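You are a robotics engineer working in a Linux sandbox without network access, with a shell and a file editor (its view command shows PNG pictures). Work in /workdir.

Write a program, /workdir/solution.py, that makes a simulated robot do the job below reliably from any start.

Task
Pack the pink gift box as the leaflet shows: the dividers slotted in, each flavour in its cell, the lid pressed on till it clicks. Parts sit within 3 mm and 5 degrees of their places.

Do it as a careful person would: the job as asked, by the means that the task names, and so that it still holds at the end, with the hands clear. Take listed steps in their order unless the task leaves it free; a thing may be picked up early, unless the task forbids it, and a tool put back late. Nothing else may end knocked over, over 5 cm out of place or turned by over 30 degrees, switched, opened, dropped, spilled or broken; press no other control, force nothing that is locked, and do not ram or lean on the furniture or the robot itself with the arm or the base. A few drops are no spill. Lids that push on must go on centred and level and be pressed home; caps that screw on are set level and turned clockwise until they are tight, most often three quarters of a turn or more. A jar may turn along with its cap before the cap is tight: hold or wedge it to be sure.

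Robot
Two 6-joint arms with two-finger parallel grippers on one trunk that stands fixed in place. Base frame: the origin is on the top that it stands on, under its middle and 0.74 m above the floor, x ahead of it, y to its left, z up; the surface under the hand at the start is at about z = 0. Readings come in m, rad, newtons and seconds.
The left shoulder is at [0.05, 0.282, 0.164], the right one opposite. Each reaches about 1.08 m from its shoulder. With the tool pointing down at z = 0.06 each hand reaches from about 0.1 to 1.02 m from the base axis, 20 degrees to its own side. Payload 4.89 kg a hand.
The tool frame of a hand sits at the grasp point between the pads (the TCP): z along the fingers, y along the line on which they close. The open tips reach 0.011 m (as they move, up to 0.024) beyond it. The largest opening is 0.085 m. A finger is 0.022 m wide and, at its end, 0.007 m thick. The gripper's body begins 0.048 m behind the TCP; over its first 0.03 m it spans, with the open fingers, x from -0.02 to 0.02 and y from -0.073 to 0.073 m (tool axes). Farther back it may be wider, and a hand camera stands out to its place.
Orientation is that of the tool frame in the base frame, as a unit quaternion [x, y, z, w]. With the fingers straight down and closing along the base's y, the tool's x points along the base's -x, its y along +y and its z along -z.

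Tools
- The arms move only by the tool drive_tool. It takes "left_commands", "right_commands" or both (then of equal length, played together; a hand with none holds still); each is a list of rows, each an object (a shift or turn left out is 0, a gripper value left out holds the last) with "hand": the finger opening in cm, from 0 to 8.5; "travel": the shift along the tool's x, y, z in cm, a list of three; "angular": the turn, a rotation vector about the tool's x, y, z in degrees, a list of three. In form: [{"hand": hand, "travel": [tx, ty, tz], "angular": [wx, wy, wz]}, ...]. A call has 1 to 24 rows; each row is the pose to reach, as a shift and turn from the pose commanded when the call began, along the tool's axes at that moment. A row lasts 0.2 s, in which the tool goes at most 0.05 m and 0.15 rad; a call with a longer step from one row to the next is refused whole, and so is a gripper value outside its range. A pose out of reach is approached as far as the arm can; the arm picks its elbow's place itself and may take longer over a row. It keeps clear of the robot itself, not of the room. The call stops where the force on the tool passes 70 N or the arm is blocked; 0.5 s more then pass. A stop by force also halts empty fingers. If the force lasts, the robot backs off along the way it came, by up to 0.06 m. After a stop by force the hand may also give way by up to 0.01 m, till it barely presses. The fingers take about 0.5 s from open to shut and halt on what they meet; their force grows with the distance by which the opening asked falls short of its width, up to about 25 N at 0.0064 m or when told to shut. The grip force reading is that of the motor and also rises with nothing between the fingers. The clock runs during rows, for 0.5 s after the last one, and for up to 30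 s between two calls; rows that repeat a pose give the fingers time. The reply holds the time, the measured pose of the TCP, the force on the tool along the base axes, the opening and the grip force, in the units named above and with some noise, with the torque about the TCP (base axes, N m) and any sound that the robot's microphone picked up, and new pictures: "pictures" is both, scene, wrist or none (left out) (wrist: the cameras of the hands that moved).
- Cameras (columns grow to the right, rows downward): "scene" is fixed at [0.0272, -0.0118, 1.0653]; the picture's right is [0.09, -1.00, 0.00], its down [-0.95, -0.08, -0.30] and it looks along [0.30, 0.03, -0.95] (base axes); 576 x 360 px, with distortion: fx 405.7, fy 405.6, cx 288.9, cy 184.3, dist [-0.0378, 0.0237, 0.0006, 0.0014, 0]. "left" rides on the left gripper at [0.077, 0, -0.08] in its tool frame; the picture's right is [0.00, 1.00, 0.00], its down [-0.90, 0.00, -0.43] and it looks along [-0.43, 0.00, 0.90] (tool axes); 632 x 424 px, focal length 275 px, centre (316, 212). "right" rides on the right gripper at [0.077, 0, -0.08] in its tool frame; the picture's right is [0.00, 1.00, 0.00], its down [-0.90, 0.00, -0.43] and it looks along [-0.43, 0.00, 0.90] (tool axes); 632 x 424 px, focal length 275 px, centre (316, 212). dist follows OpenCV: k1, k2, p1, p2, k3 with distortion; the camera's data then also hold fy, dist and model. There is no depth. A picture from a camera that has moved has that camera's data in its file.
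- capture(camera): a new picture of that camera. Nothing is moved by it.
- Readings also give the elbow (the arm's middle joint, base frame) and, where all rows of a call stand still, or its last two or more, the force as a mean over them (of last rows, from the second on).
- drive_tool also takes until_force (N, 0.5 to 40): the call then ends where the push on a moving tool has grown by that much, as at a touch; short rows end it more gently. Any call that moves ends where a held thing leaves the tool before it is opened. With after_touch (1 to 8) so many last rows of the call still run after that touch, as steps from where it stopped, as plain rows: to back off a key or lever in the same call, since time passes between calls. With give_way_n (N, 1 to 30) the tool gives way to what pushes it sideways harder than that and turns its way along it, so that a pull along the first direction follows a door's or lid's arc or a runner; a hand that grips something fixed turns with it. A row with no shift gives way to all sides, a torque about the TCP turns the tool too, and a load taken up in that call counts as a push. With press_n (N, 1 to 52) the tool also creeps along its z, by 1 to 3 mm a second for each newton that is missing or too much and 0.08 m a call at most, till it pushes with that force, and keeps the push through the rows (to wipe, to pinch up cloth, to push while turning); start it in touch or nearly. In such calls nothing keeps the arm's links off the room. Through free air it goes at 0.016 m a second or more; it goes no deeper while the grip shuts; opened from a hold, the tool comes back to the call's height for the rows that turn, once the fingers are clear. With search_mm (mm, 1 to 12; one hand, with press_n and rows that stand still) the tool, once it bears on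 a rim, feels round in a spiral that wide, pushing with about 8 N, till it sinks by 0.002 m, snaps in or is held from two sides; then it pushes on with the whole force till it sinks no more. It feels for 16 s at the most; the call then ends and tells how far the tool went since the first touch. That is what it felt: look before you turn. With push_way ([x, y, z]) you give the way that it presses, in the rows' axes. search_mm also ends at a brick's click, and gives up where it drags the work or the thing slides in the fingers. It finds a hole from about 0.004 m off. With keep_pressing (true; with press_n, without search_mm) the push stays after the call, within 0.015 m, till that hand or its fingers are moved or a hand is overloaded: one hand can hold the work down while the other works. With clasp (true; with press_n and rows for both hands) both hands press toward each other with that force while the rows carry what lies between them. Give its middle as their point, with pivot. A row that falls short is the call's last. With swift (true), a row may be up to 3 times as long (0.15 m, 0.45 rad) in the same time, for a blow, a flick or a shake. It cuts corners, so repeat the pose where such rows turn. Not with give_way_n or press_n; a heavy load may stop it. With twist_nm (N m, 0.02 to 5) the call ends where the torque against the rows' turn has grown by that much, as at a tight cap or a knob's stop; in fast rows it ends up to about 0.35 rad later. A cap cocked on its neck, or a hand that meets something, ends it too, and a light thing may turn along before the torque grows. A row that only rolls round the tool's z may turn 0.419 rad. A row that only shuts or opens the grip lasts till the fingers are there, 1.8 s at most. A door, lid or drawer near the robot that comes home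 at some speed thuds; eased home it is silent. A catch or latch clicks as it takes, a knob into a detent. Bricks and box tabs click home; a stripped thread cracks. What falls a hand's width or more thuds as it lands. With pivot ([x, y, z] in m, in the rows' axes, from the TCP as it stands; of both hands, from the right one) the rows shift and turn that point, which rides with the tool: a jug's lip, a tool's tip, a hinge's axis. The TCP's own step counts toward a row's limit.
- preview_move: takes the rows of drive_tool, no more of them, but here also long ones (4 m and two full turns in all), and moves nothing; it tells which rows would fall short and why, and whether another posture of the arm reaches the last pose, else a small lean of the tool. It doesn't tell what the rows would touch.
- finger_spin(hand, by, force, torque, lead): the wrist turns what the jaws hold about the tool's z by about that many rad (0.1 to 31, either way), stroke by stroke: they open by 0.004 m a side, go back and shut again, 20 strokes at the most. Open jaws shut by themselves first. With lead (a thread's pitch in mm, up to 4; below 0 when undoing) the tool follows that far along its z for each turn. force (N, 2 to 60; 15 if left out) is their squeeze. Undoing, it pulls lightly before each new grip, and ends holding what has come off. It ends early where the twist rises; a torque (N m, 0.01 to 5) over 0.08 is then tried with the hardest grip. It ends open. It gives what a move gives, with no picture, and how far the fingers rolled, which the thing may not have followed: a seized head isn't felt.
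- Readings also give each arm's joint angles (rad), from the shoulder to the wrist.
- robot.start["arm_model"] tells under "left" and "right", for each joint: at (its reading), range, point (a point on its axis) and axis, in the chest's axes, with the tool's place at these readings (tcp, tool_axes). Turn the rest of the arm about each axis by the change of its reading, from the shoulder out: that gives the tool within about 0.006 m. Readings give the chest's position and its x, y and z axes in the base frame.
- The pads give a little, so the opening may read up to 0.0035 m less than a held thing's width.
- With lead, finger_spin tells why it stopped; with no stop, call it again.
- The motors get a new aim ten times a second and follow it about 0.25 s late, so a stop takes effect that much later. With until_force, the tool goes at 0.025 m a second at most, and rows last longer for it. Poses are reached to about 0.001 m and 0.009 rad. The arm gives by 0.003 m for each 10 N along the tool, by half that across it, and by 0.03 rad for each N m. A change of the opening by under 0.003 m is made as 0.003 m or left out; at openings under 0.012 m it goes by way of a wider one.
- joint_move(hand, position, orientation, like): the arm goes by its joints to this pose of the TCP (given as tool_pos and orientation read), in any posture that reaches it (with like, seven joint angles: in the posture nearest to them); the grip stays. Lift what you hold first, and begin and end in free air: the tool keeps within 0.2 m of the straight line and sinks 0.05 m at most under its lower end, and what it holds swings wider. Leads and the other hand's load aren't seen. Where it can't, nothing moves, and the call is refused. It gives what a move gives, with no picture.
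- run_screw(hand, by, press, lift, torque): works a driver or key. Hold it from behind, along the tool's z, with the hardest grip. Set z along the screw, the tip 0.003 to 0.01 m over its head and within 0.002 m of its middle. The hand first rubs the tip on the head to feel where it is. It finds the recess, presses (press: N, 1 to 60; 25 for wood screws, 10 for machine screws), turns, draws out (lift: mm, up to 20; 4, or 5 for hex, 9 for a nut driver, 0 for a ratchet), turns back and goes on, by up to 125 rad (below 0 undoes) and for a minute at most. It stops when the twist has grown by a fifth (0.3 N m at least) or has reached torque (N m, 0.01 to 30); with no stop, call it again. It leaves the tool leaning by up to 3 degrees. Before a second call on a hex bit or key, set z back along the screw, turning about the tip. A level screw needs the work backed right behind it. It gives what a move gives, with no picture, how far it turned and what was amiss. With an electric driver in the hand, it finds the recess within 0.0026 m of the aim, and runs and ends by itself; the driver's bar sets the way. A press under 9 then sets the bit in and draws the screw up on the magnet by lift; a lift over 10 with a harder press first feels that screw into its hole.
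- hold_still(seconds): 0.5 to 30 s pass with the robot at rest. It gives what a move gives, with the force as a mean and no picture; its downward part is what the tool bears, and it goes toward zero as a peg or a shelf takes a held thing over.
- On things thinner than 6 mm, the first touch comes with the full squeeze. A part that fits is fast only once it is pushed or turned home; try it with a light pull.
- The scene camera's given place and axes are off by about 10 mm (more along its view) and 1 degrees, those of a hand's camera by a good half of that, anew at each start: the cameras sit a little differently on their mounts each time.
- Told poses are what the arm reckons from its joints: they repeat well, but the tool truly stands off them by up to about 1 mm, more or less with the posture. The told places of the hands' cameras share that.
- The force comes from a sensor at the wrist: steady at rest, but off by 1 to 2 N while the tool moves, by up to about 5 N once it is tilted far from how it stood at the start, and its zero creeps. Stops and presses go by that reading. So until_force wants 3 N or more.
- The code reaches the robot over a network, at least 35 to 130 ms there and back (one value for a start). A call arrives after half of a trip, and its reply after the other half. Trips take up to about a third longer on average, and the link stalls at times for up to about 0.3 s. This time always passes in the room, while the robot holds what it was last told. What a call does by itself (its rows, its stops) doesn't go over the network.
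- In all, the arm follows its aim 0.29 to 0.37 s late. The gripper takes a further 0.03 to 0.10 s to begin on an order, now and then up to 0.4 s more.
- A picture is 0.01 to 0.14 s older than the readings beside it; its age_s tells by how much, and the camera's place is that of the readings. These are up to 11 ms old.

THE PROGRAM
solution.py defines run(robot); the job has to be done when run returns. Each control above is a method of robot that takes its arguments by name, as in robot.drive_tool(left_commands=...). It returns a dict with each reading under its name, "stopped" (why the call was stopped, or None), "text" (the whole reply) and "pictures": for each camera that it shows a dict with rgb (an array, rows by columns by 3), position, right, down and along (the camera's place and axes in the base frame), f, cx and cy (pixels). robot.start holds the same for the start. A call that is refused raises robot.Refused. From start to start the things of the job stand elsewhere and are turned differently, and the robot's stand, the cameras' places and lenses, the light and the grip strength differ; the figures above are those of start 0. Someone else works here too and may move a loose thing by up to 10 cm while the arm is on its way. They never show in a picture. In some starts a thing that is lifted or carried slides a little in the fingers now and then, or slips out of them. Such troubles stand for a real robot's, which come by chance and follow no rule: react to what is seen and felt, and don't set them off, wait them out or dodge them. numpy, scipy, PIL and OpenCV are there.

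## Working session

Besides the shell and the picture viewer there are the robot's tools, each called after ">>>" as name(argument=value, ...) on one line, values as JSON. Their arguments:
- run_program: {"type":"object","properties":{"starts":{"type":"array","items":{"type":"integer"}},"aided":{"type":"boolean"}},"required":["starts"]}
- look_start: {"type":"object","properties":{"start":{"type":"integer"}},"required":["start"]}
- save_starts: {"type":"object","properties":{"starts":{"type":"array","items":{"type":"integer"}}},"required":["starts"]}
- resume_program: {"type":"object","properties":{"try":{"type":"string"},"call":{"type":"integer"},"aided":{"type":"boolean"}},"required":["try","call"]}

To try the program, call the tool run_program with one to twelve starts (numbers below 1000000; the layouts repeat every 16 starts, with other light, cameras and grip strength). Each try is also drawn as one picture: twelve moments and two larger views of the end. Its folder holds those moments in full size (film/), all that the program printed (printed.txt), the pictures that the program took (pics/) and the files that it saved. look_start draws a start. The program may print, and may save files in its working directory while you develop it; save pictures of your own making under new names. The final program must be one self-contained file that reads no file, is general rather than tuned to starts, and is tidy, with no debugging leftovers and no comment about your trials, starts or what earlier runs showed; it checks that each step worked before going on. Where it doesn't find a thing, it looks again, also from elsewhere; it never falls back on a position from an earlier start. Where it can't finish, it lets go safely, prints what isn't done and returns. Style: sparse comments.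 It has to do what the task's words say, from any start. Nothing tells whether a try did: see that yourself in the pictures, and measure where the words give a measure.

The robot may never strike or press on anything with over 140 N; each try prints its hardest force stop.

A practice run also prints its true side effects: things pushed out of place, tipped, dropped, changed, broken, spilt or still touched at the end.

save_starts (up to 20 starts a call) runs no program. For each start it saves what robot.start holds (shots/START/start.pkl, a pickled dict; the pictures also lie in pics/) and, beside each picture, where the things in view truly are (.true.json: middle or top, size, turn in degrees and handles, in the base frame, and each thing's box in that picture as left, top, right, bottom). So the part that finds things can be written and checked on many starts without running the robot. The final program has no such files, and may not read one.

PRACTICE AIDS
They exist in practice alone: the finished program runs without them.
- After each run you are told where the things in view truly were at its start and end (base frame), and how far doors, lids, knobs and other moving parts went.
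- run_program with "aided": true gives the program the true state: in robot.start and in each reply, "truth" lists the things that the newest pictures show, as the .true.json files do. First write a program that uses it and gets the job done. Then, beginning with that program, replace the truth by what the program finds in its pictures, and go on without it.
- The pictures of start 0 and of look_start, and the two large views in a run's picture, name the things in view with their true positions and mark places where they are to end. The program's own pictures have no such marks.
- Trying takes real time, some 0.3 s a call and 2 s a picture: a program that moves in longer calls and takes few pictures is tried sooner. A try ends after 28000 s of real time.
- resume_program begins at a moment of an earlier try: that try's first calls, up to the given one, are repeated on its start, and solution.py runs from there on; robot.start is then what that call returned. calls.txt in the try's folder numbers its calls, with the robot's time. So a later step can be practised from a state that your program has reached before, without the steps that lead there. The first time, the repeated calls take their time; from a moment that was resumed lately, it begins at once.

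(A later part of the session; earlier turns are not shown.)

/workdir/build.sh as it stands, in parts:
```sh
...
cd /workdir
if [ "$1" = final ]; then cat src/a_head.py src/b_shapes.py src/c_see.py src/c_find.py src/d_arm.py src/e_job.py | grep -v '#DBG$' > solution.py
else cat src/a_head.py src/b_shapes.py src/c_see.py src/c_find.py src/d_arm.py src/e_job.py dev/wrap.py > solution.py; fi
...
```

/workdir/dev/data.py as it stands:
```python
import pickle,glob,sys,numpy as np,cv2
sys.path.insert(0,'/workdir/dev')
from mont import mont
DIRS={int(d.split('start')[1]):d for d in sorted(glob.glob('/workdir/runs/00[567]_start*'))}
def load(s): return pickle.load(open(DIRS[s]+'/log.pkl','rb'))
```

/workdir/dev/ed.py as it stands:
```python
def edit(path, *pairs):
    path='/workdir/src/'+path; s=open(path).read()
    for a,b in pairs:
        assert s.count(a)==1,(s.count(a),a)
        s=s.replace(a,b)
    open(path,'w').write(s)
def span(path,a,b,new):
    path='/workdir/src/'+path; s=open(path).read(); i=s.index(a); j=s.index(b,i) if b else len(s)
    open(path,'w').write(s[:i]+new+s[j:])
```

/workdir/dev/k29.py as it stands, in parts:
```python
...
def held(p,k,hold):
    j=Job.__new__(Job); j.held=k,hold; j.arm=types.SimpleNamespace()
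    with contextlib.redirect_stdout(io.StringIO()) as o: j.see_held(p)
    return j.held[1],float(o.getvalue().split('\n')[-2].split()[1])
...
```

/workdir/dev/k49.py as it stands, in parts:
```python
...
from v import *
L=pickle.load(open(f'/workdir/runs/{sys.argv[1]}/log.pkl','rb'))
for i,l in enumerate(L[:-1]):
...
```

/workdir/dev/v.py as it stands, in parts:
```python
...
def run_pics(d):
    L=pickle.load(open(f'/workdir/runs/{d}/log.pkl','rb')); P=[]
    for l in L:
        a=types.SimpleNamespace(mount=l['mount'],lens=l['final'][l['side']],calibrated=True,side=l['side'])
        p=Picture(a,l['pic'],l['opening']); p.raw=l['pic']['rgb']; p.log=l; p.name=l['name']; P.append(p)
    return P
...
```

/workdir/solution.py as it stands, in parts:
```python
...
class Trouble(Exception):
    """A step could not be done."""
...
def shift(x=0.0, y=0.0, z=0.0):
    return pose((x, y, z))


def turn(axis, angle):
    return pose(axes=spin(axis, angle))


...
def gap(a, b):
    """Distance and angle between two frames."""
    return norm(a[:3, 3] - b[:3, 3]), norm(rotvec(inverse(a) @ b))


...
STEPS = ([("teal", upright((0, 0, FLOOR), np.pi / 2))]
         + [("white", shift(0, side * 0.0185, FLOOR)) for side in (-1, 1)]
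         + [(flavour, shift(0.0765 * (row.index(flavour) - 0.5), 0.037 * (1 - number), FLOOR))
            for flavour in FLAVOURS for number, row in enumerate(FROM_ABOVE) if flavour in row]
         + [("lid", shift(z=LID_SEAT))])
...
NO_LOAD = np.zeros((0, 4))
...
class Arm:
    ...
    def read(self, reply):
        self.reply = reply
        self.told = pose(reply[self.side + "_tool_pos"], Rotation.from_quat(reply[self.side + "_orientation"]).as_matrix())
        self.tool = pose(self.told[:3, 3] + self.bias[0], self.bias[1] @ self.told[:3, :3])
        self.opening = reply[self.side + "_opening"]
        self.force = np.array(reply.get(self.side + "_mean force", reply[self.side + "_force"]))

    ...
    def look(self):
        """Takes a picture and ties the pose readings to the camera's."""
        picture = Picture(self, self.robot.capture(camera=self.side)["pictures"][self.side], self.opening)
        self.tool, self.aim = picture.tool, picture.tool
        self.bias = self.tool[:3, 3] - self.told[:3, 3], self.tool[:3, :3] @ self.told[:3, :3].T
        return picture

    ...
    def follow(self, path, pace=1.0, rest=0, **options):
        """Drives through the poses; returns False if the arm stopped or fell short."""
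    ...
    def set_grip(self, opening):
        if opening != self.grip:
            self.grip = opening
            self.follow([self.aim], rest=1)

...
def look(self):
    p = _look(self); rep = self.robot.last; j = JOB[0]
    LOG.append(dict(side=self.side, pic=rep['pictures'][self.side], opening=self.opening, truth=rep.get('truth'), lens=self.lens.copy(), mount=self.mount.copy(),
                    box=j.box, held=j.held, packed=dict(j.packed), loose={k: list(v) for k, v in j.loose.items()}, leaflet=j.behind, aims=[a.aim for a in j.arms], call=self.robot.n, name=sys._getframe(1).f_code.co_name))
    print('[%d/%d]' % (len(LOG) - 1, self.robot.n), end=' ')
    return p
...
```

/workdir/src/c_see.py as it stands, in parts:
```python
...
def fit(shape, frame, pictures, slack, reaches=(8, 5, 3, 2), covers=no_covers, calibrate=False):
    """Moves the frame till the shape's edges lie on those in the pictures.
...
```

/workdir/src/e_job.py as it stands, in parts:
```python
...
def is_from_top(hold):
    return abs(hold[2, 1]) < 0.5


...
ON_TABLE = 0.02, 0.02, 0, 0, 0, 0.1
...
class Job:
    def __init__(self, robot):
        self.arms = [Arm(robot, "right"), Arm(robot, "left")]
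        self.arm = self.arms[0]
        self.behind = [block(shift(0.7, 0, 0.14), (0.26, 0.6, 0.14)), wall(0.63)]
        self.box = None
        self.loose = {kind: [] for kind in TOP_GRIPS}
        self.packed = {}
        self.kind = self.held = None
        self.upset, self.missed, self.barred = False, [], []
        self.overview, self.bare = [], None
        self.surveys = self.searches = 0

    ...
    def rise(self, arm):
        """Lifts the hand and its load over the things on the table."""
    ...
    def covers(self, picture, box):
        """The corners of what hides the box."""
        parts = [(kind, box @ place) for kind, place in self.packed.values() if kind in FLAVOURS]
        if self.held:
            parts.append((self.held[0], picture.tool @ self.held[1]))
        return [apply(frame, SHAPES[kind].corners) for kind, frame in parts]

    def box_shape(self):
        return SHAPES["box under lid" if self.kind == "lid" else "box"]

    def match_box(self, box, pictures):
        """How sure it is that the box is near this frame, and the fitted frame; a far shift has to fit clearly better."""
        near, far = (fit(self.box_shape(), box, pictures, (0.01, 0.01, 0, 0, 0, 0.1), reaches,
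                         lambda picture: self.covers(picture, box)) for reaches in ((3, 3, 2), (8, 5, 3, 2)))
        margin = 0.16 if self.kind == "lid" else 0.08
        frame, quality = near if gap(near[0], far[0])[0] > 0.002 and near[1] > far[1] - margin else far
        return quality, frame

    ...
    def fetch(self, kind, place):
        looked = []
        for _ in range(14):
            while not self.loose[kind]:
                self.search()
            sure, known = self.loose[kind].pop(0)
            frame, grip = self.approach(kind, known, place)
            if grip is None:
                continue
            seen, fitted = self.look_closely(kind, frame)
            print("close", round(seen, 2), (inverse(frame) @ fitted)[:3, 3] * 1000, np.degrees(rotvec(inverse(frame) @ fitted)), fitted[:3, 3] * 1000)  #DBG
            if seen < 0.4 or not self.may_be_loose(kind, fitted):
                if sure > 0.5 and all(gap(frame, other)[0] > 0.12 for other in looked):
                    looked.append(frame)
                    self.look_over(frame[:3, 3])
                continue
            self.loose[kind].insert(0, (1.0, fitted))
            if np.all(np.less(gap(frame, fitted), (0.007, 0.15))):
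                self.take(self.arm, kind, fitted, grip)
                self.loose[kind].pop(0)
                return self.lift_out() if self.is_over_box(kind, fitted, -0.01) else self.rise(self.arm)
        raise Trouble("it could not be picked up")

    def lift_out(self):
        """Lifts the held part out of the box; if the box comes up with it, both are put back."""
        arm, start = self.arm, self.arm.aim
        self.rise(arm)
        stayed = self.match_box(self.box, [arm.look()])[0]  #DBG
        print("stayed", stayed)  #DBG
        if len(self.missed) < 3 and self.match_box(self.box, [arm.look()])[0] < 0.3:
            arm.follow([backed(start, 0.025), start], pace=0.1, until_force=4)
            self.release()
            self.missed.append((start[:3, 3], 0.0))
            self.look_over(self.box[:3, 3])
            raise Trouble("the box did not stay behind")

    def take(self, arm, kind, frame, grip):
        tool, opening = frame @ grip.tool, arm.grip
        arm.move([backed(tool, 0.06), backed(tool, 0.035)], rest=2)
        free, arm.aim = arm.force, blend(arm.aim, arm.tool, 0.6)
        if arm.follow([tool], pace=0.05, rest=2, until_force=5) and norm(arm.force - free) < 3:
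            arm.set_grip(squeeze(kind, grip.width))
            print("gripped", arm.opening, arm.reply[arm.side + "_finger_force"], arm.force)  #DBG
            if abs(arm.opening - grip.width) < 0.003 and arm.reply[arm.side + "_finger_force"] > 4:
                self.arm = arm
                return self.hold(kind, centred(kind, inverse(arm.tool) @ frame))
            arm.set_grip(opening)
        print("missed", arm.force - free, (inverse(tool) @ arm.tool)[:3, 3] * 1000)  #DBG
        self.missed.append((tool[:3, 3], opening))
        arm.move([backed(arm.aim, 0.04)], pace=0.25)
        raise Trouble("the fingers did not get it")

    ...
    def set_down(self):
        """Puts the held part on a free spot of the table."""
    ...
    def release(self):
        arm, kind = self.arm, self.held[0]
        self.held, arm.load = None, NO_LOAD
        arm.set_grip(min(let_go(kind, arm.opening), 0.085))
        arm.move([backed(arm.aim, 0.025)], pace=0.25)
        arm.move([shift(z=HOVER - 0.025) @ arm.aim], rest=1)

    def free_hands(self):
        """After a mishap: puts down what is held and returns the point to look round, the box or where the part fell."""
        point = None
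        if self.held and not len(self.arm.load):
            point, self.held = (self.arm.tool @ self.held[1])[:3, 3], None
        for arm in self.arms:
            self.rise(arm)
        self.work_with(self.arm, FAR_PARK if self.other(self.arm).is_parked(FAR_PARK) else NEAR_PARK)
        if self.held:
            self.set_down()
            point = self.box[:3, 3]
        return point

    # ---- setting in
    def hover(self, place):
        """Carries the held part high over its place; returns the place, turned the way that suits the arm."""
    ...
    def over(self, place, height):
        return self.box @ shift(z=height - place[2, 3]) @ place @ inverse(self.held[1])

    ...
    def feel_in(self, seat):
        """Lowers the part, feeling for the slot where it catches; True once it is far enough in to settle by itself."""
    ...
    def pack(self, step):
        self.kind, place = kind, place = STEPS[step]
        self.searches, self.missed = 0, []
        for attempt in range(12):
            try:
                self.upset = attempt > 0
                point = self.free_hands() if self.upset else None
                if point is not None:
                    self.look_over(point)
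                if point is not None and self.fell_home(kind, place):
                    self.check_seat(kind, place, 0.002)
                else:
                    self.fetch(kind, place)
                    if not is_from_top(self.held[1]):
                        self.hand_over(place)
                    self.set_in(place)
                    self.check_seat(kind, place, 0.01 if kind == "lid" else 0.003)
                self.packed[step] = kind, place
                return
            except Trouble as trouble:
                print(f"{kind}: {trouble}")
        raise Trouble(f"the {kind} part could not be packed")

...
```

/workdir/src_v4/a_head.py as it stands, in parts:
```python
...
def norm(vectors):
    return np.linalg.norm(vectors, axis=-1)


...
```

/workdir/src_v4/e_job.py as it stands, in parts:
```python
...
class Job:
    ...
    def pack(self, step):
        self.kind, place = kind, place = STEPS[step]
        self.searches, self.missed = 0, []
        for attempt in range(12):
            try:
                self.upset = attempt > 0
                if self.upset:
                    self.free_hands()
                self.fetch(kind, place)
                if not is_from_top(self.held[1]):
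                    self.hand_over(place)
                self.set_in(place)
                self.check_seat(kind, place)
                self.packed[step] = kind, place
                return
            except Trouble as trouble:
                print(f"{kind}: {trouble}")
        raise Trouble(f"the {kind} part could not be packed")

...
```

>>> run_program(starts=[15,7,4,10,9,13], aided=true)

```text
start 15: the program ran to its end; ended at 786 s after 527 calls; force stops 0; side effects: none; picture: runs/036_start15/film.png
truly, at the start (base frame, m): pink gift box middle [0.281, 0.006, 0.023], turned 83.0 degrees; short teal divider middle [0.141, -0.057, 0.02], turned 4.0 degrees; long white divider middle [0.075, -0.236, 0.02], turned -61.0 degrees; pandan filled cracker middle [0.303, 0.278, 0.039], turned -55.0 degrees; vanilla filled cracker middle [0.351, 0.311, 0.039], turned -55.0 degrees; chocolate filled cracker middle [0.255, 0.245, 0.039], turned -55.0 degrees; pandan filled cracker middle [0.358, 0.199, 0.039], turned -55.0 degrees; vanilla filled cracker middle [0.405, 0.232, 0.039], turned -55.0 degrees; chocolate filled cracker middle [0.31, 0.166, 0.039], turned -55.0 degrees; clear gift box lid middle [0.393, -0.189, 0.032], turned -93.0 degrees; gift box leaflet middle [0.574, 0.03, 0.133], turned -90.0 degrees; divider rack middle [0.239, -0.212, 0.01], turned -88.0 degrees; cracker rack middle [0.33, 0.239, 0.012], turned -55.0 degrees
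truly, at the end (base frame, m): pink gift box middle [0.3, 0.003, 0.023], turned 84.0 degrees; short teal divider middle [0.3, 0.003, 0.024], turned -6.0 degrees; long white divider middle [0.281, 0.005, 0.024], turned -96.0 degrees; long white divider middle [0.318, 0.001, 0.024], turned -96.0 degrees; pandan filled cracker middle [0.296, -0.035, 0.035], turned -96.0 degrees; vanilla filled cracker middle [0.34, 0.036, 0.035], turned -96.0 degrees; chocolate filled cracker middle [0.304, 0.041, 0.035], turned -96.0 degrees; pandan filled cracker middle [0.268, 0.045, 0.035], turned -96.0 degrees; vanilla filled cracker middle [0.259, -0.031, 0.035], turned -97.0 degrees; chocolate filled cracker middle [0.333, -0.039, 0.035], turned -97.0 degrees; clear gift box lid middle [0.3, 0.003, 0.066], turned -96.0 degrees; snack box tuck flap middle [0.329, -0.69, 0.248], turned to 0.0 degrees (shut 90.0, open 0.0); snack box lid middle [0.329, -0.69, 0.143], turned to 0.0 degrees (shut 90.0, open 0.0); snack box left lid wing middle [0.329, -0.565, 0.146], turned to 0.0 degrees (shut 90.0, open 0.0); snack box right lid wing middle [0.329, -0.815, 0.146], turned to 0.0 degrees (shut 90.0, open 0.0); snack box back wall middle [0.329, -0.69, 0.036], turned to 90.0 degrees (shut 90.0, open 0.0)
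truly, parts that move: snack box right lid wing turns from 90 (shut) to 0 (open) degrees: 0 at the start, 0 to 0 on the way, 0 at the end; snack box right wall top turns from 90 (shut) to 0 (open) degrees: 90 at the start, 90 to 90 on the way, 90 at the end; snack box left outer wall turns from 90 (shut) to 0 (open) degrees: 89.6 at the start, 89.6 to 89.6 on the way, 89.6 at the end; snack box right inner wall turns from 90 (shut) to 0 (open) degrees: 90 at the start, 90 to 90 on the way, 90 at the end; snack box left lid wing turns from 90 (shut) to 0 (open) degrees: 0 at the start, 0 to 0 on the way, 0 at the end; snack box tuck flap turns from 90 (shut) to 0 (open) degrees: 0 at the start, 0 to 0 on the way, 0 at the end; snack box lid turns from 90 (shut) to 0 (open) degrees: 0 at the start, 0 to 0 on the way, 0 at the end; snack box back wall turns from 90 (shut) to 0 (open) degrees: 90 at the start, 90 to 90 on the way, 90 at the end
[98/522] [99/525] box 0.72 [ 1.09 -0.34] 0.01
seated lid 1.06 [ 0.43 -0.51  0.09] [ 0.08 -0.   -0.21]
END cpu 95 real 1084

start 7: the program ran to its end; ended at 714 s after 442 calls; force stops 0; side effects: none; picture: runs/036_start7/film.png
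truly, at the start (base frame, m): pink gift box middle [0.202, -0.082, 0.023], turned -62.0 degrees; short teal divider middle [0.091, -0.252, 0.02], turned -146.0 degrees; long white divider middle [0.389, -0.147, 0.02], turned -165.0 degrees; long white divider middle [0.334, -0.299, 0.028], turned -92.0 degrees; pandan filled cracker middle [0.286, 0.233, 0.039], turned -64.0 degrees; vanilla filled cracker middle [0.338, 0.259, 0.039], turned -64.0 degrees; chocolate filled cracker middle [0.234, 0.208, 0.039], turned -64.0 degrees; pandan filled cracker middle [0.329, 0.147, 0.039], turned -64.0 degrees; vanilla filled cracker middle [0.381, 0.173, 0.039], turned -64.0 degrees; chocolate filled cracker middle [0.277, 0.122, 0.039], turned -64.0 degrees; clear gift box lid middle [0.435, -0.295, 0.032], turned -90.0 degrees; cracker rack middle [0.307, 0.19, 0.012], turned -64.0 degrees; gift box leaflet middle [0.61, -0.058, 0.133], turned -90.0 degrees; drink middle [0.395, -0.515, 0.02], turned -90.0 degrees
truly, at the end (base frame, m): pink gift box middle [0.203, -0.082, 0.023], turned -62.0 degrees; short teal divider middle [0.203, -0.082, 0.024], turned -152.0 degrees; long white divider middle [0.219, -0.073, 0.024], turned 118.0 degrees; long white divider middle [0.186, -0.09, 0.024], turned 117.0 degrees; pandan filled cracker middle [0.22, -0.116, 0.035], turned 118.0 degrees; vanilla filled cracker middle [0.218, -0.029, 0.035], turned -62.0 degrees; chocolate filled cracker middle [0.185, -0.047, 0.035], turned 118.0 degrees; pandan filled cracker middle [0.151, -0.065, 0.035], turned 118.0 degrees; vanilla filled cracker middle [0.188, -0.132, 0.035], turned 118.0 degrees; chocolate filled cracker middle [0.253, -0.099, 0.035], turned 118.0 degrees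; clear gift box lid middle [0.203, -0.082, 0.066], turned 118.0 degrees; snack box tuck flap middle [0.379, -0.79, 0.248], turned to 0.0 degrees (shut 90.0, open 0.0); snack box left lid wing middle [0.379, -0.665, 0.146], turned to 0.0 degrees (shut 90.0, open 0.0); snack box lid middle [0.379, -0.79, 0.143], turned to 0.0 degrees (shut 90.0, open 0.0); snack box right lid wing middle [0.379, -0.915, 0.146], turned to 0.0 degrees (shut 90.0, open 0.0); snack box left wall top middle [0.305, -0.686, 0.071], turned to 90.0 degrees (shut 90.0, open 0.0)
truly, parts that move: snack box tuck flap turns from 90 (shut) to 0 (open) degrees: 0 at the start, 0 to 0 on the way, 0 at the end; snack box left lid wing turns from 90 (shut) to 0 (open) degrees: 0 at the start, 0 to 0 on the way, 0 at the end; snack box lid turns from 90 (shut) to 0 (open) degrees: 0 at the start, 0 to 0 on the way, 0 at the end; snack box left wall top turns from 90 (shut) to 0 (open) degrees: 90 at the start, 90 to 90 on the way, 90 at the end; snack box left outer wall turns from 90 (shut) to 0 (open) degrees: 89.6 at the start, 89.6 to 89.6 on the way, 89.6 at the end; snack box right lid wing turns from 90 (shut) to 0 (open) degrees: 0 at the start, 0 to 0 on the way, 0 at the end
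[77/434] [78/437] box 0.74 [ 0.27 -0.8 ] 0.18
seated lid 1.03 [ 0.38 -0.21 -0.12] [-0.24 -0.    0.02]
END cpu 59 real 985

start 4: the program ran to its end; ended at 650 s after 447 calls; force stops 0; side effects: none; picture: runs/036_start4/film.png
truly, at the start (base frame, m): pink gift box middle [0.179, -0.05, 0.023], turned 180.0 degrees; short teal divider middle [0.449, 0.003, 0.02], turned -42.0 degrees; long white divider middle [0.069, -0.229, 0.02], turned 112.0 degrees; long white divider middle [0.324, -0.063, 0.02], turned 59.0 degrees; pandan filled cracker middle [0.278, 0.228, 0.039], turned -56.0 degrees; vanilla filled cracker middle [0.326, 0.261, 0.039], turned -56.0 degrees; chocolate filled cracker middle [0.23, 0.196, 0.039], turned -56.0 degrees; pandan filled cracker middle [0.332, 0.149, 0.039], turned -56.0 degrees; vanilla filled cracker middle [0.38, 0.182, 0.039], turned -56.0 degrees; chocolate filled cracker middle [0.284, 0.116, 0.039], turned -56.0 degrees; clear gift box lid middle [0.419, -0.32, 0.032], turned 88.0 degrees; gift box leaflet middle [0.609, -0.09, 0.133], turned -90.0 degrees; drink middle [0.395, -0.515, 0.02], turned -90.0 degrees; cracker rack middle [0.305, 0.189, 0.012], turned -56.0 degrees; divider rack middle [0.275, -0.295, 0.01], turned -90.0 degrees; snack box left lid wing middle [0.379, -0.665, 0.146], turned to 0.0 degrees (shut 90.0, open 0.0)
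truly, at the end (base frame, m): pink gift box middle [0.179, -0.05, 0.023], turned 180.0 degrees; short teal divider middle [0.179, -0.05, 0.024], turned -90.0 degrees; long white divider middle [0.179, -0.069, 0.024], turned -180.0 degrees; long white divider middle [0.179, -0.032, 0.024], turned -180.0 degrees; pandan filled cracker middle [0.141, -0.087, 0.035], turned 180.0 degrees; vanilla filled cracker middle [0.139, -0.013, 0.035], turned 180.0 degrees; chocolate filled cracker middle [0.218, -0.013, 0.035], turned 180.0 degrees; pandan filled cracker middle [0.218, -0.05, 0.035], turned 180.0 degrees; vanilla filled cracker middle [0.217, -0.087, 0.035], turned 180.0 degrees; chocolate filled cracker middle [0.139, -0.05, 0.035], turned 180.0 degrees; clear gift box lid middle [0.179, -0.05, 0.066], turned 0.0 degrees; snack box tuck flap middle [0.379, -0.79, 0.248], turned to 0.0 degrees (shut 90.0, open 0.0); snack box left lid wing middle [0.379, -0.665, 0.146], turned to 0.0 degrees (shut 90.0, open 0.0); snack box lid middle [0.379, -0.79, 0.143], turned to 0.0 degrees (shut 90.0, open 0.0); snack box left wall top middle [0.305, -0.686, 0.071], turned to 90.0 degrees (shut 90.0, open 0.0); snack box left outer wall middle [0.305, -0.684, 0.036], turned to 89.6 degrees (shut 90.0, open 0.0)
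truly, parts that move: snack box left lid wing turns from 90 (shut) to 0 (open) degrees: 0 at the start, 0 to 0 on the way, 0 at the end; snack box tuck flap turns from 90 (shut) to 0 (open) degrees: 0 at the start, 0 to 0 on the way, 0 at the end; snack box lid turns from 90 (shut) to 0 (open) degrees: 0 at the start, 0 to 0 on the way, 0 at the end; snack box right lid wing turns from 90 (shut) to 0 (open) degrees: 0 at the start, 0 to 0 on the way, 0 at the end; snack box back wall turns from 90 (shut) to 0 (open) degrees: 90 at the start, 90 to 90 on the way, 90 at the end; snack box left wall top turns from 90 (shut) to 0 (open) degrees: 90 at the start, 90 to 90 on the way, 90 at the end; snack box left outer wall turns from 90 (shut) to 0 (open) degrees: 89.6 at the start, 89.6 to 89.6 on the way, 89.6 at the end
[79/440] [80/443] box 0.68 [ 3.93 -1.69] -0.09
seated lid 1.0 [-3.66  0.44 -0.06] [-0.05 -0.02 -0.36]
END cpu 59 real 921

start 10: the program ran to its end; ended at 696 s after 487 calls; force stops 0; side effects: none; picture: runs/036_start10/film.png
truly, at the start (base frame, m): pink gift box middle [0.119, 0.159, 0.023], turned 109.0 degrees; short teal divider middle [0.107, -0.051, 0.02], turned -142.0 degrees; long white divider middle [0.303, 0.15, 0.02], turned 157.0 degrees; long white divider middle [0.434, 0.147, 0.02], turned -117.0 degrees; pandan filled cracker middle [0.411, 0.424, 0.039], turned -96.0 degrees; vanilla filled cracker middle [0.469, 0.418, 0.039], turned -96.0 degrees; chocolate filled cracker middle [0.354, 0.431, 0.039], turned -96.0 degrees; pandan filled cracker middle [0.401, 0.329, 0.039], turned -96.0 degrees; vanilla filled cracker middle [0.458, 0.323, 0.039], turned -96.0 degrees; chocolate filled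 cracker middle [0.343, 0.335, 0.039], turned -96.0 degrees; clear gift box lid middle [0.426, -0.045, 0.032], turned 93.0 degrees; gift box leaflet middle [0.614, 0.174, 0.133], turned -90.0 degrees; cracker rack middle [0.406, 0.377, 0.012], turned -96.0 degrees; divider rack middle [0.275, -0.045, 0.01], turned -90.0 degrees; drink middle [0.395, -0.265, 0.02], turned -90.0 degrees
truly, at the end (base frame, m): pink gift box middle [0.118, 0.159, 0.023], turned 109.0 degrees; short teal divider middle [0.118, 0.16, 0.024], turned -161.0 degrees; long white divider middle [0.1, 0.154, 0.024], turned 110.0 degrees; long white divider middle [0.135, 0.166, 0.024], turned -71.0 degrees; pandan filled cracker middle [0.07, 0.183, 0.035], turned -71.0 degrees; vanilla filled cracker middle [0.096, 0.112, 0.035], turned 110.0 degrees; chocolate filled cracker middle [0.105, 0.195, 0.035], turned -71.0 degrees; pandan filled cracker middle [0.13, 0.124, 0.035], turned -70.0 degrees; vanilla filled cracker middle [0.14, 0.208, 0.035], turned -70.0 degrees; chocolate filled cracker middle [0.165, 0.136, 0.035], turned -71.0 degrees; clear gift box lid middle [0.118, 0.159, 0.066], turned 109.0 degrees; snack box tuck flap middle [0.379, -0.54, 0.248], turned to 0.0 degrees (shut 90.0, open 0.0); snack box right lid wing middle [0.379, -0.665, 0.146], turned to 0.0 degrees (shut 90.0, open 0.0); snack box lid middle [0.379, -0.54, 0.143], turned to 0.0 degrees (shut 90.0, open 0.0); snack box right wall top middle [0.305, -0.644, 0.071], turned to 90.0 degrees (shut 90.0, open 0.0); snack box right inner wall middle [0.305, -0.641, 0.037], turned to 90.0 degrees (shut 90.0, open 0.0)
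truly, parts that move: snack box left lid wing turns from 90 (shut) to 0 (open) degrees: 0 at the start, 0 to 0 on the way, 0 at the end; snack box back wall turns from 90 (shut) to 0 (open) degrees: 90 at the start, 90 to 90 on the way, 90 at the end; snack box left wall top turns from 90 (shut) to 0 (open) degrees: 90 at the start, 90 to 90 on the way, 90 at the end; snack box tuck flap turns from 90 (shut) to 0 (open) degrees: 0 at the start, 0 to 0 on the way, 0 at the end; snack box lid turns from 90 (shut) to 0 (open) degrees: 0 at the start, 0 to 0 on the way, 0 at the end; snack box right lid wing turns from 90 (shut) to 0 (open) degrees: 0 at the start, 0 to 0 on the way, 0 at the end; snack box right wall top turns from 90 (shut) to 0 (open) degrees: 90 at the start, 90 to 90 on the way, 90 at the end; snack box right inner wall turns from 90 (shut) to 0 (open) degrees: 90 at the start, 90 to 90 on the way, 90 at the end
[84/482] [85/485] box 0.61 [ 0.4  -0.78] 0.08
seated lid 1.03 [-0.17  0.17 -0.02] [ 0.25 -0.01 -0.28]
END cpu 41 real 971

start 9: the program ran to its end; ended at 1072 s after 701 calls; force stops 0; side effects: none; picture: runs/036_start9/film.png
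truly, at the start (base frame, m): pink gift box middle [0.244, -0.001, 0.023], turned 54.0 degrees; long white divider middle [0.302, -0.145, 0.02], turned 167.0 degrees; long white divider middle [0.437, -0.127, 0.02], turned -59.0 degrees; pandan filled cracker middle [0.242, 0.271, 0.039], turned -86.0 degrees; vanilla filled cracker middle [0.3, 0.275, 0.039], turned -86.0 degrees; chocolate filled cracker middle [0.184, 0.267, 0.039], turned -86.0 degrees; pandan filled cracker middle [0.249, 0.175, 0.039], turned -86.0 degrees; vanilla filled cracker middle [0.307, 0.179, 0.039], turned -86.0 degrees; chocolate filled cracker middle [0.191, 0.171, 0.039], turned -86.0 degrees; clear gift box lid middle [0.519, -0.323, 0.032], turned -2.0 degrees; gift box leaflet middle [0.601, 0.011, 0.133], turned -89.0 degrees; divider rack middle [0.275, -0.245, 0.01], turned -90.0 degrees; drink middle [0.395, -0.465, 0.02], turned -90.0 degrees
truly, at the end (base frame, m): pink gift box middle [0.245, 0.0, 0.023], turned 53.0 degrees; short teal divider middle [0.246, 0.0, 0.024], turned 143.0 degrees; long white divider middle [0.231, 0.011, 0.024], turned -127.0 degrees; long white divider middle [0.26, -0.012, 0.024], turned -127.0 degrees; pandan filled cracker middle [0.222, -0.031, 0.035], turned -127.0 degrees; vanilla filled cracker middle [0.191, -0.01, 0.035], turned -127.0 degrees; pandan filled cracker middle [0.239, 0.053, 0.035], turned -127.0 degrees; vanilla filled cracker middle [0.298, 0.009, 0.035], turned -127.0 degrees; chocolate filled cracker middle [0.251, -0.054, 0.035], turned -127.0 degrees; clear gift box lid middle [0.245, 0.0, 0.066], turned 53.0 degrees; snack box tuck flap middle [0.379, -0.74, 0.248], turned to 0.0 degrees (shut 90.0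, open 0.0); snack box left lid wing middle [0.379, -0.615, 0.146], turned to 0.0 degrees (shut 90.0, open 0.0); snack box lid middle [0.379, -0.74, 0.143], turned to 0.0 degrees (shut 90.0, open 0.0); snack box right lid wing middle [0.379, -0.865, 0.146], turned to 0.0 degrees (shut 90.0, open 0.0); snack box left wall top middle [0.305, -0.636, 0.071], turned to 90.0 degrees (shut 90.0, open 0.0); snack box back wall middle [0.379, -0.74, 0.036], turned to 90.0 degrees (shut 90.0, open 0.0)
truly, parts that move: snack box tuck flap turns from 90 (shut) to 0 (open) degrees: 0 at the start, 0 to 0 on the way, 0 at the end; snack box left lid wing turns from 90 (shut) to 0 (open) degrees: 0 at the start, 0 to 0 on the way, 0 at the end; snack box lid turns from 90 (shut) to 0 (open) degrees: 0 at the start, 0 to 0 on the way, 0 at the end; snack box back wall turns from 90 (shut) to 0 (open) degrees: 90 at the start, 90 to 90 on the way, 90 at the end; snack box left outer wall turns from 90 (shut) to 0 (open) degrees: 89.6 at the start, 89.6 to 89.6 on the way, 89.6 at the end; snack box right lid wing turns from 90 (shut) to 0 (open) degrees: 0 at the start, 0 to 0 on the way, 0 at the end; snack box left wall top turns from 90 (shut) to 0 (open) degrees: 90 at the start, 90 to 90 on the way, 90 at the end
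[139/694] [140/697] box 0.71 [0.92 1.16] -0.01
seated lid 1.05 [-0.23  0.   -0.08] [ 0.17 -0.01 -0.29]
END cpu 162 real 1471

start 13: the program ran to its end; ended at 765 s after 507 calls; force stops 0; side effects: none; picture: runs/036_start13/film.png
truly, at the start (base frame, m): pink gift box middle [0.136, -0.061, 0.023], turned -95.0 degrees; short teal divider middle [0.157, -0.269, 0.025], turned 25.0 degrees; long white divider middle [0.369, -0.135, 0.02], turned 156.0 degrees; long white divider middle [0.386, -0.021, 0.02], turned -130.0 degrees; pandan filled cracker middle [0.268, 0.208, 0.039], turned -97.0 degrees; vanilla filled cracker middle [0.326, 0.201, 0.039], turned -97.0 degrees; chocolate filled cracker middle [0.211, 0.215, 0.039], turned -97.0 degrees; pandan filled cracker middle [0.257, 0.113, 0.039], turned -97.0 degrees; vanilla filled cracker middle [0.314, 0.106, 0.039], turned -97.0 degrees; chocolate filled cracker middle [0.199, 0.12, 0.039], turned -97.0 degrees; clear gift box lid middle [0.425, -0.277, 0.032], turned -98.0 degrees; gift box leaflet middle [0.615, -0.103, 0.133], turned -89.0 degrees; drink middle [0.395, -0.515, 0.02], turned -90.0 degrees; divider rack middle [0.251, -0.292, 0.01], turned -75.0 degrees
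truly, at the end (base frame, m): pink gift box middle [0.358, -0.044, 0.023], turned -180.0 degrees; short teal divider middle [0.357, -0.044, 0.024], turned -90.0 degrees; long white divider middle [0.358, -0.026, 0.024], turned 0.0 degrees; long white divider middle [0.357, -0.063, 0.024], turned -180.0 degrees; pandan filled cracker middle [0.396, -0.007, 0.035], turned -179.0 degrees; vanilla filled cracker middle [0.319, -0.007, 0.035], turned -179.0 degrees; chocolate filled cracker middle [0.395, -0.044, 0.035], turned -180.0 degrees; pandan filled cracker middle [0.32, -0.043, 0.035], turned -180.0 degrees; vanilla filled cracker middle [0.397, -0.079, 0.035], turned -180.0 degrees; chocolate filled cracker middle [0.319, -0.081, 0.035], turned -180.0 degrees; clear gift box lid middle [0.358, -0.044, 0.066], turned -180.0 degrees; snack box tuck flap middle [0.379, -0.79, 0.248], turned to 0.0 degrees (shut 90.0, open 0.0); snack box left lid wing middle [0.379, -0.665, 0.146], turned to 0.0 degrees (shut 90.0, open 0.0); snack box lid middle [0.379, -0.79, 0.143], turned to 0.0 degrees (shut 90.0, open 0.0); snack box left wall top middle [0.305, -0.686, 0.071], turned to 90.0 degrees (shut 90.0, open 0.0); snack box left outer wall middle [0.305, -0.684, 0.036], turned to 89.6 degrees (shut 90.0, open 0.0)
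truly, parts that move: snack box right wall top turns from 90 (shut) to 0 (open) degrees: 90 at the start, 90 to 90 on the way, 90 at the end; snack box left lid wing turns from 90 (shut) to 0 (open) degrees: 0 at the start, 0 to 0 on the way, 0 at the end; snack box tuck flap turns from 90 (shut) to 0 (open) degrees: 0 at the start, 0 to 0 on the way, 0 at the end; snack box lid turns from 90 (shut) to 0 (open) degrees: 0 at the start, 0 to 0 on the way, 0 at the end; snack box left wall top turns from 90 (shut) to 0 (open) degrees: 90 at the start, 90 to 90 on the way, 90 at the end; snack box left outer wall turns from 90 (shut) to 0 (open) degrees: 89.6 at the start, 89.6 to 89.6 on the way, 89.6 at the end
[94/500] [95/503] box 0.79 [ 1.17 -0.72] 0.02
seated lid 0.99 [-0.24 -0.1  -0.16] [ 0.14 -0.01 -0.54]
END cpu 85 real 1059
```

```bash
cd /workdir && python dev/res.py 036 2>&1 | sed 's/<[0-9/]* ODD[^>]*>//g; s/<[0-9/]* [a-z]*: DROPPED>//g' | cut -c1-1500; grep -h "stayed" runs/036_*/out.txt | sed 's/.*stayed//' | tr '\n' ' '; cat > dev/k80.py <<'E'
from v import *
import sys
L=pickle.load(open(f'/workdir/runs/{sys.argv[1]}/log.pkl','rb')); last=None
for i,l in enumerate(L):
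    b=[t for t in l['truth'] or [] if t['name']=='pink gift box']
    if b and (last is None or norm(np.subtract(b[0]['centre'],last))>0.003):
        last=b[0]['centre']; print(i,l['call'],l['name'],last,b[0]['yaw'],b[0].get('tilt'))
E
cd dev; python k80.py 036_start13; python k80.py 036_start15
```

```text
036_start10 |teal Rf taps4 |whit Rf taps1 |whit Rf taps1 |pand Rf <35/183 STOP stopped in row 3 (right hand): the held thing left the tool; the > <35/183 pandan: it slipped out of the fingers> Rf |pand L |vani L |vani L |choc L |choc L |lid L <74/420 DROPPING lid False>  L <80/455 stayed 0.7363426631917882> snap@27.07 box0.61 <85/485 END cpu 41 real 971>
036_start13 |teal Lf taps1 |whit Lf |whit Lf <29/143 DROPPING white True>  Lf <35/181 stayed 0.273224043715847> box0.0 <40/195 sought box 0.28615063428933374 [ 0.36 -0.04]> <44/207 sought box 0.9914054222763362 [ 0.36 -0.04]> |pand Lf <51/244 DROPPING pandan False>   Lf |pand Lf |vani Lf <64/317 DROPPING vanilla False>   Lf |vani Lf <71/354 DROPPING vanilla False>   Lf |choc Lf |choc Lf <84/428 DROPPING chocolate False>  Lf |lid Lf snap@31.67 box0.79 <95/503 END cpu 85 real 1059>
036_start15 |teal R <17/65 DROPPING teal False>   R <23/100 stayed 0.9941908367985312> |whit Lf |whit Lf <36/174 DROPPING white False>  Lf <42/208 stayed 0.34375> box0.22 <47/222 sought box 0.998788018180139 [0.3 0. ]> |pand Lf |pand Lf <59/288 DROPPING pandan False>   Lf |vani Lf |vani Lf <72/361 DROPPING vanilla True>  Lf |choc Lf <79/400 DROPPING chocolate True>  Lf |choc Lf |lid L snap@19.52 box0.72 taps1 <99/525 END cpu 95 real 1084>
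036_start4 |teal R |whit Lf |whit Lf taps3 |pand Lf |pand Lf <41/220 DROPPING pandan True>  Lf |vani Lf <48/256 DROPPING vanilla True>  Lf |vani Lf |choc Lf <61/328 DROPPING chocolate False>   Lf |choc Lf Lf box0.77 |lid Lf snap@31.22 box0.68 <80/443 END cpu 59 real 921>
036_start7 |teal Lf <17/68 DROPPING teal False>   Lf |whit Lf taps1 |whit Lf |pand Lf |pand Lf <42/217 DROPPING pandan False>  Lf |vani Lf |vani Lf |choc Lf held0.64 |choc Lf <67/366 DROPPING chocolate True>  Lf |lid Lf snap@17.53 box0.74 <78/437 END cpu 59 real 985>
036_start9 |teal Lf <17/67 DROPPING teal False>   Lf |whit Lf close0.16 Lf <25/108 DROPPING white False>   Lf |whit Lf <32/145 DROPPING white False>   Lf <38/179 stayed 0.2631578947368421> <42/195 white: the box did not stay behind> Lf <45/210 stayed 0.0> <49/226 white: the box did not stay behind> Lf <52/240 stayed 0.0> <56/256 white: the box did not stay behind> Lf <59/271 stayed 0.9194429973644562> taps1 |pand Lf <65/303 DROPPING pandan True>  Lf <71/336 pandan: it does not sit in its place> Lf <74/349 stayed 0.9717570972264111> |pand Lf |vani Lf |vani Lf <93/454 DROPPING vanilla False>  Lf |choc Lf <100/492 DROPPING chocolate False>   Lf <106/524 chocolate: it does not sit in its place> Lf <109/537 stayed 0.9938007758548321> |choc Rf |lid Rf <122/611 DROPPING lid False>  box0.5 <128/640 sought box 0.4788947315734835 [ 0.25 -0. ]> <132/652 sought box 0.7125381881320718 [ 0.25 -0. ]> Rf <135/666 stayed 0.9798702973632754> snap@22.05 box0.71 <140/697 END cpu 162 real 1471>
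 0.7363426631917882  0.273224043715847  0.9941908367985312  0.34375  0.2631578947368421  0.0  0.0  0.9194429973644562  0.9717570972264111  0.9938007758548321  0.9798702973632754 0 7 view [0.136, -0.061, 0.023] -95.0 0
35 181 lift_out [0.136, -0.059, 0.13] -94.0 5
37 186 bring [0.135, -0.06, 0.124] -94.0 7
38 189 view [0.272, -0.085, 0.228] 112.0 7
39 192 view [0.32, -0.045, 0.221] -179.0 11
40 195 view [0.356, -0.043, 0.023] -180.0 0
0 7 view [0.281, 0.006, 0.023] 83.0 0
23 100 lift_out [0.285, 0.004, 0.023] 84.0 0
42 208 lift_out [0.299, 0.001, 0.023] 84.0 0
```

```bash
cd /workdir/dev && python k80.py 036_start9; cat > k89.py <<'E'
from v import *
for run in ('035_start15','036_start13','036_start15','036_start9','036_start10'):
    P=run_pics(run)
    for i,p in enumerate(P):
        if p.name=='lift_out' or (run,i)==('035_start15',34):
            l=p.log; j=Job.__new__(Job); j.held=l['held']; j.packed=l['packed']; j.kind=l['held'][0]; j.box=l['box']
            b=[t for t in l['truth'] if t['name']=='pink gift box'][0]
            f,q=fit(j.box_shape(),j.box,[p],ON_TABLE,(20,12,8,4,3),lambda pic:j.covers(pic,j.box)); n=len(fit.last[2])
            print(run,i,j.kind,'box z',b['centre'][2],'tilt',b['tilt'],'match %.2f wide %.2f n %d'%(j.match_box(j.box,[p])[0],q,n),((f-j.box)[:2,3]*1000).round())
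    if run[:3]=='036' and run[-2:] in('13','t9'):
        for i,p in enumerate(P):
            if p.name=='look_closely' and 28<i<62: print('   ',i,[(t['centre'],t['tilt'],t['yaw']) for t in p.log['truth'] if 'white' in t['name'] or t['name']=='pink gift box'])
E
python k89.py | cut -c1-220; sed -n '/DROPPING white/,/stayed/p' ../runs/036_start13/out.txt | grep -v "^noted [lpvc]" | cut -c1-170
```

```text
0 7 view [0.244, -0.001, 0.023] 54.0 0
38 179 lift_out [0.246, 0.0, 0.131] 54.0 2
40 189 view [0.245, -0.001, 0.023] 54.0 0
45 210 lift_out [0.247, 0.0, 0.129] 54.0 2
47 220 view [0.245, -0.002, 0.023] 54.0 0
52 240 lift_out [0.246, -0.001, 0.129] 54.0 0
54 250 view [0.245, -0.001, 0.023] 54.0 0
035_start15 34 white box z 0.147 tilt 3 match 0.00 wide 0.39 n 127 [ 1. 10.]
036_start13 35 white box z 0.13 tilt 5 match 0.27 wide 0.36 n 138 [-6. -1.]
036_start13 36 white box z 0.13 tilt 5 match 0.32 wide 0.37 n 137 [-6. -1.]
    33 [([0.134, -0.061, 0.023], 0, -94.0), ([0.115, -0.059, 0.024], 0, 86.0), ([0.152, -0.062, 0.053], 6, -94.0)]
    50 [([0.356, -0.043, 0.023], 0, -180.0), ([0.356, -0.025, 0.024], 0, 0.0), ([0.356, -0.062, 0.024], 0, -180.0)]
    57 [([0.356, -0.043, 0.023], 0, -180.0), ([0.356, -0.025, 0.024], 0, 0.0), ([0.356, -0.062, 0.024], 0, -180.0)]
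036_start15 23 teal box z 0.023 tilt 0 match 0.99 wide 0.99 n 223 [ 3. -2.]
036_start15 24 teal box z 0.023 tilt 0 match 0.99 wide 0.99 n 223 [ 3. -2.]
036_start15 42 white box z 0.023 tilt 0 match 0.34 wide 1.00 n 176 [15. -3.]
036_start15 43 white box z 0.023 tilt 0 match 0.34 wide 1.00 n 176 [15. -3.]
036_start9 38 white box z 0.131 tilt 2 match 0.26 wide 0.30 n 184 [13. -5.]
036_start9 39 white box z 0.131 tilt 2 match 0.27 wide 0.30 n 185 [13. -5.]
036_start9 45 white box z 0.129 tilt 2 match 0.00 wide 0.03 n 209 [ 7. -5.]
036_start9 46 white box z 0.129 tilt 2 match 0.00 wide 0.03 n 208 [ 7. -5.]
036_start9 52 white box z 0.129 tilt 0 match 0.00 wide 0.03 n 146 [12. -8.]
036_start9 53 white box z 0.129 tilt 0 match 0.00 wide 0.03 n 146 [12. -9.]
036_start9 59 white box z 0.023 tilt 0 match 0.92 wide 0.93 n 116 [ 1. -0.]
036_start9 74 pandan box z 0.023 tilt 0 match 0.97 wide 0.97 n 226 [-0. -0.]
036_start9 75 pandan box z 0.023 tilt 0 match 0.97 wide 0.97 n 226 [-0. -0.]
036_start9 109 chocolate box z 0.023 tilt 0 match 0.99 wide 1.00 n 60 [-0. -0.]
036_start9 110 chocolate box z 0.023 tilt 0 match 0.99 wide 0.99 n 60 [-0. -0.]
036_start9 135 lid box z 0.023 tilt 0 match 0.98 wide 0.98 n 197 [-1.  1.]
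036_start9 136 lid box z 0.023 tilt 0 match 0.98 wide 0.99 n 196 [-1.  1.]
    31 [([0.244, -0.001, 0.023], 0, 54.0), ([0.229, 0.01, 0.024], 0, -126.0), ([0.437, -0.127, 0.02], 0, -59.0)]
    36 [([0.244, -0.001, 0.023], 0, 54.0), ([0.229, 0.01, 0.024], 0, -126.0), ([0.26, -0.011, 0.053], 6, -126.0)]
    43 [([0.245, -0.001, 0.023], 0, 54.0), ([0.23, 0.009, 0.024], 0, -126.0), ([0.26, -0.011, 0.055], 6, -126.0)]
    50 [([0.245, -0.002, 0.023], 0, 54.0), ([0.229, 0.008, 0.024], 0, -126.0), ([0.259, -0.012, 0.055], 6, -127.0)]
    57 [([0.245, -0.001, 0.023], 0, 54.0), ([0.229, 0.01, 0.024], 0, -126.0), ([0.26, -0.011, 0.055], 7, -127.0)]
036_start10 80 lid box z 0.023 tilt 0 match 0.74 wide 0.74 n 201 [-2.  1.]
036_start10 81 lid box z 0.023 tilt 0 match 0.69 wide 0.69 n 201 [-2.  1.]
DROPPING white True
white: DROPPED
[30/161] [31/164] [32/167] box 0.96 [0.32 0.15] 0.02
noted white [(0.97, [0.152, -0.064, 0.028], ''), (0.5, [0.342, -0.258, 0.006], 'lying'), (0.38, [0.219, -0.212, 0.005], 'lying'), (0.38, [0.686, 0.568, 0.005], 'lying'), 
plan white left 2.65 0.0 0.0318 [151.58 -63.66  27.98]
[33/172] [34/175] close 0.95 [-0.12 -2.12  4.43] [-1.58  0.68  0.14] [153.74 -63.59  32.39]
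gripped 0.0099 43.9 [-0.6  -0.07  0.2 ]
[35/181] stayed 0.273224043715847
```

```bash
cd /workdir/dev && cat > e3.py <<'E'
from ed import *
s=open('../src/e_job.py').read()
a=s.index('    def lift_out(self):'); b=s.index('    def take(self, arm, kind, frame, grip):')
s=s[:a]+'''    def lift_out(self, place):
        """Lifts the held part out of the box; one that is wedged, so that the box comes along, is pushed in instead."""
        arm, hold = self.arm, self.held[1]
        self.rise(arm)
        stayed = fit(self.box_shape(), self.box, [arm.look()], ON_TABLE, (20, 12, 8, 4, 3),
                     lambda picture: self.covers(picture, self.box))[1]
        print("stayed", round(stayed, 2))  #DBG
        if stayed < 0.55 and is_from_top(hold):
            seats = [self.box @ place @ turn(Z, flip) for flip in (0, np.pi)]
            self.feel_in(min(seats, key=lambda seat: gap(seat, arm.tool @ hold)[1]))
            self.release()
            self.unseen = self.box[:3, 3]
            raise Trouble("the box came up with it")

'''+s[b:]
open('../src/e_job.py','w').write(s)
edit('e_job.py',
('self.lift_out() if','self.lift_out(place) if'),
('self.kind = self.held = None','self.kind = self.held = self.unseen = None'),
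('''        """After a mishap: puts down what is held and returns the point to look round, the box or where the part fell."""
        point = None
        if self.held and not len(self.arm.load):
            point, self.held = (self.arm.tool @ self.held[1])[:3, 3], None
''','''        """After a mishap: puts down what is held, and notes the point to look round, the box or where the part fell."""
        if self.held and not len(self.arm.load):
            self.unseen, self.held = (self.arm.tool @ self.held[1])[:3, 3], None
'''),
('''            self.set_down()
            point = self.box[:3, 3]
        return point
''','''            self.set_down()
            self.unseen = self.box[:3, 3]
'''),
('''                point = self.free_hands() if self.upset else None
''','''                if self.upset:
                    self.free_hands()
                point, self.unseen = self.unseen, None
'''))
E
python e3.py && cd .. && cat > dev/drop4.py <<'E'

_bring, DROPPED = Job.bring, set()
def bring(self, place):
    step = len(self.packed)
    if step in DROPPED or step == 0: return _bring(self, place)
    DROPPED.add(step)
    arm = self.arm
    turned = self.hover(place)
    arm.follow([shift(*(self.box[:3, 0] * 0.002)) @ self.over(turned, 0.075)], pace=0.2, rest=1, until_force=4)
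    print("DROPPING", self.held[0])
    arm.load = NO_LOAD
    arm.set_grip(arm.opening + 0.006)
    arm.follow([arm.aim], rest=3)
    raise Trouble("DROPPED")
Job.bring = bring
def pack_all(self):
    for step in range(3):
        print("==", STEPS[step][0]); self.pack(step)
Job.pack_all = pack_all
E
./build.sh && cat dev/drop4.py >> solution.py
```

```text
1813 solution.py
```

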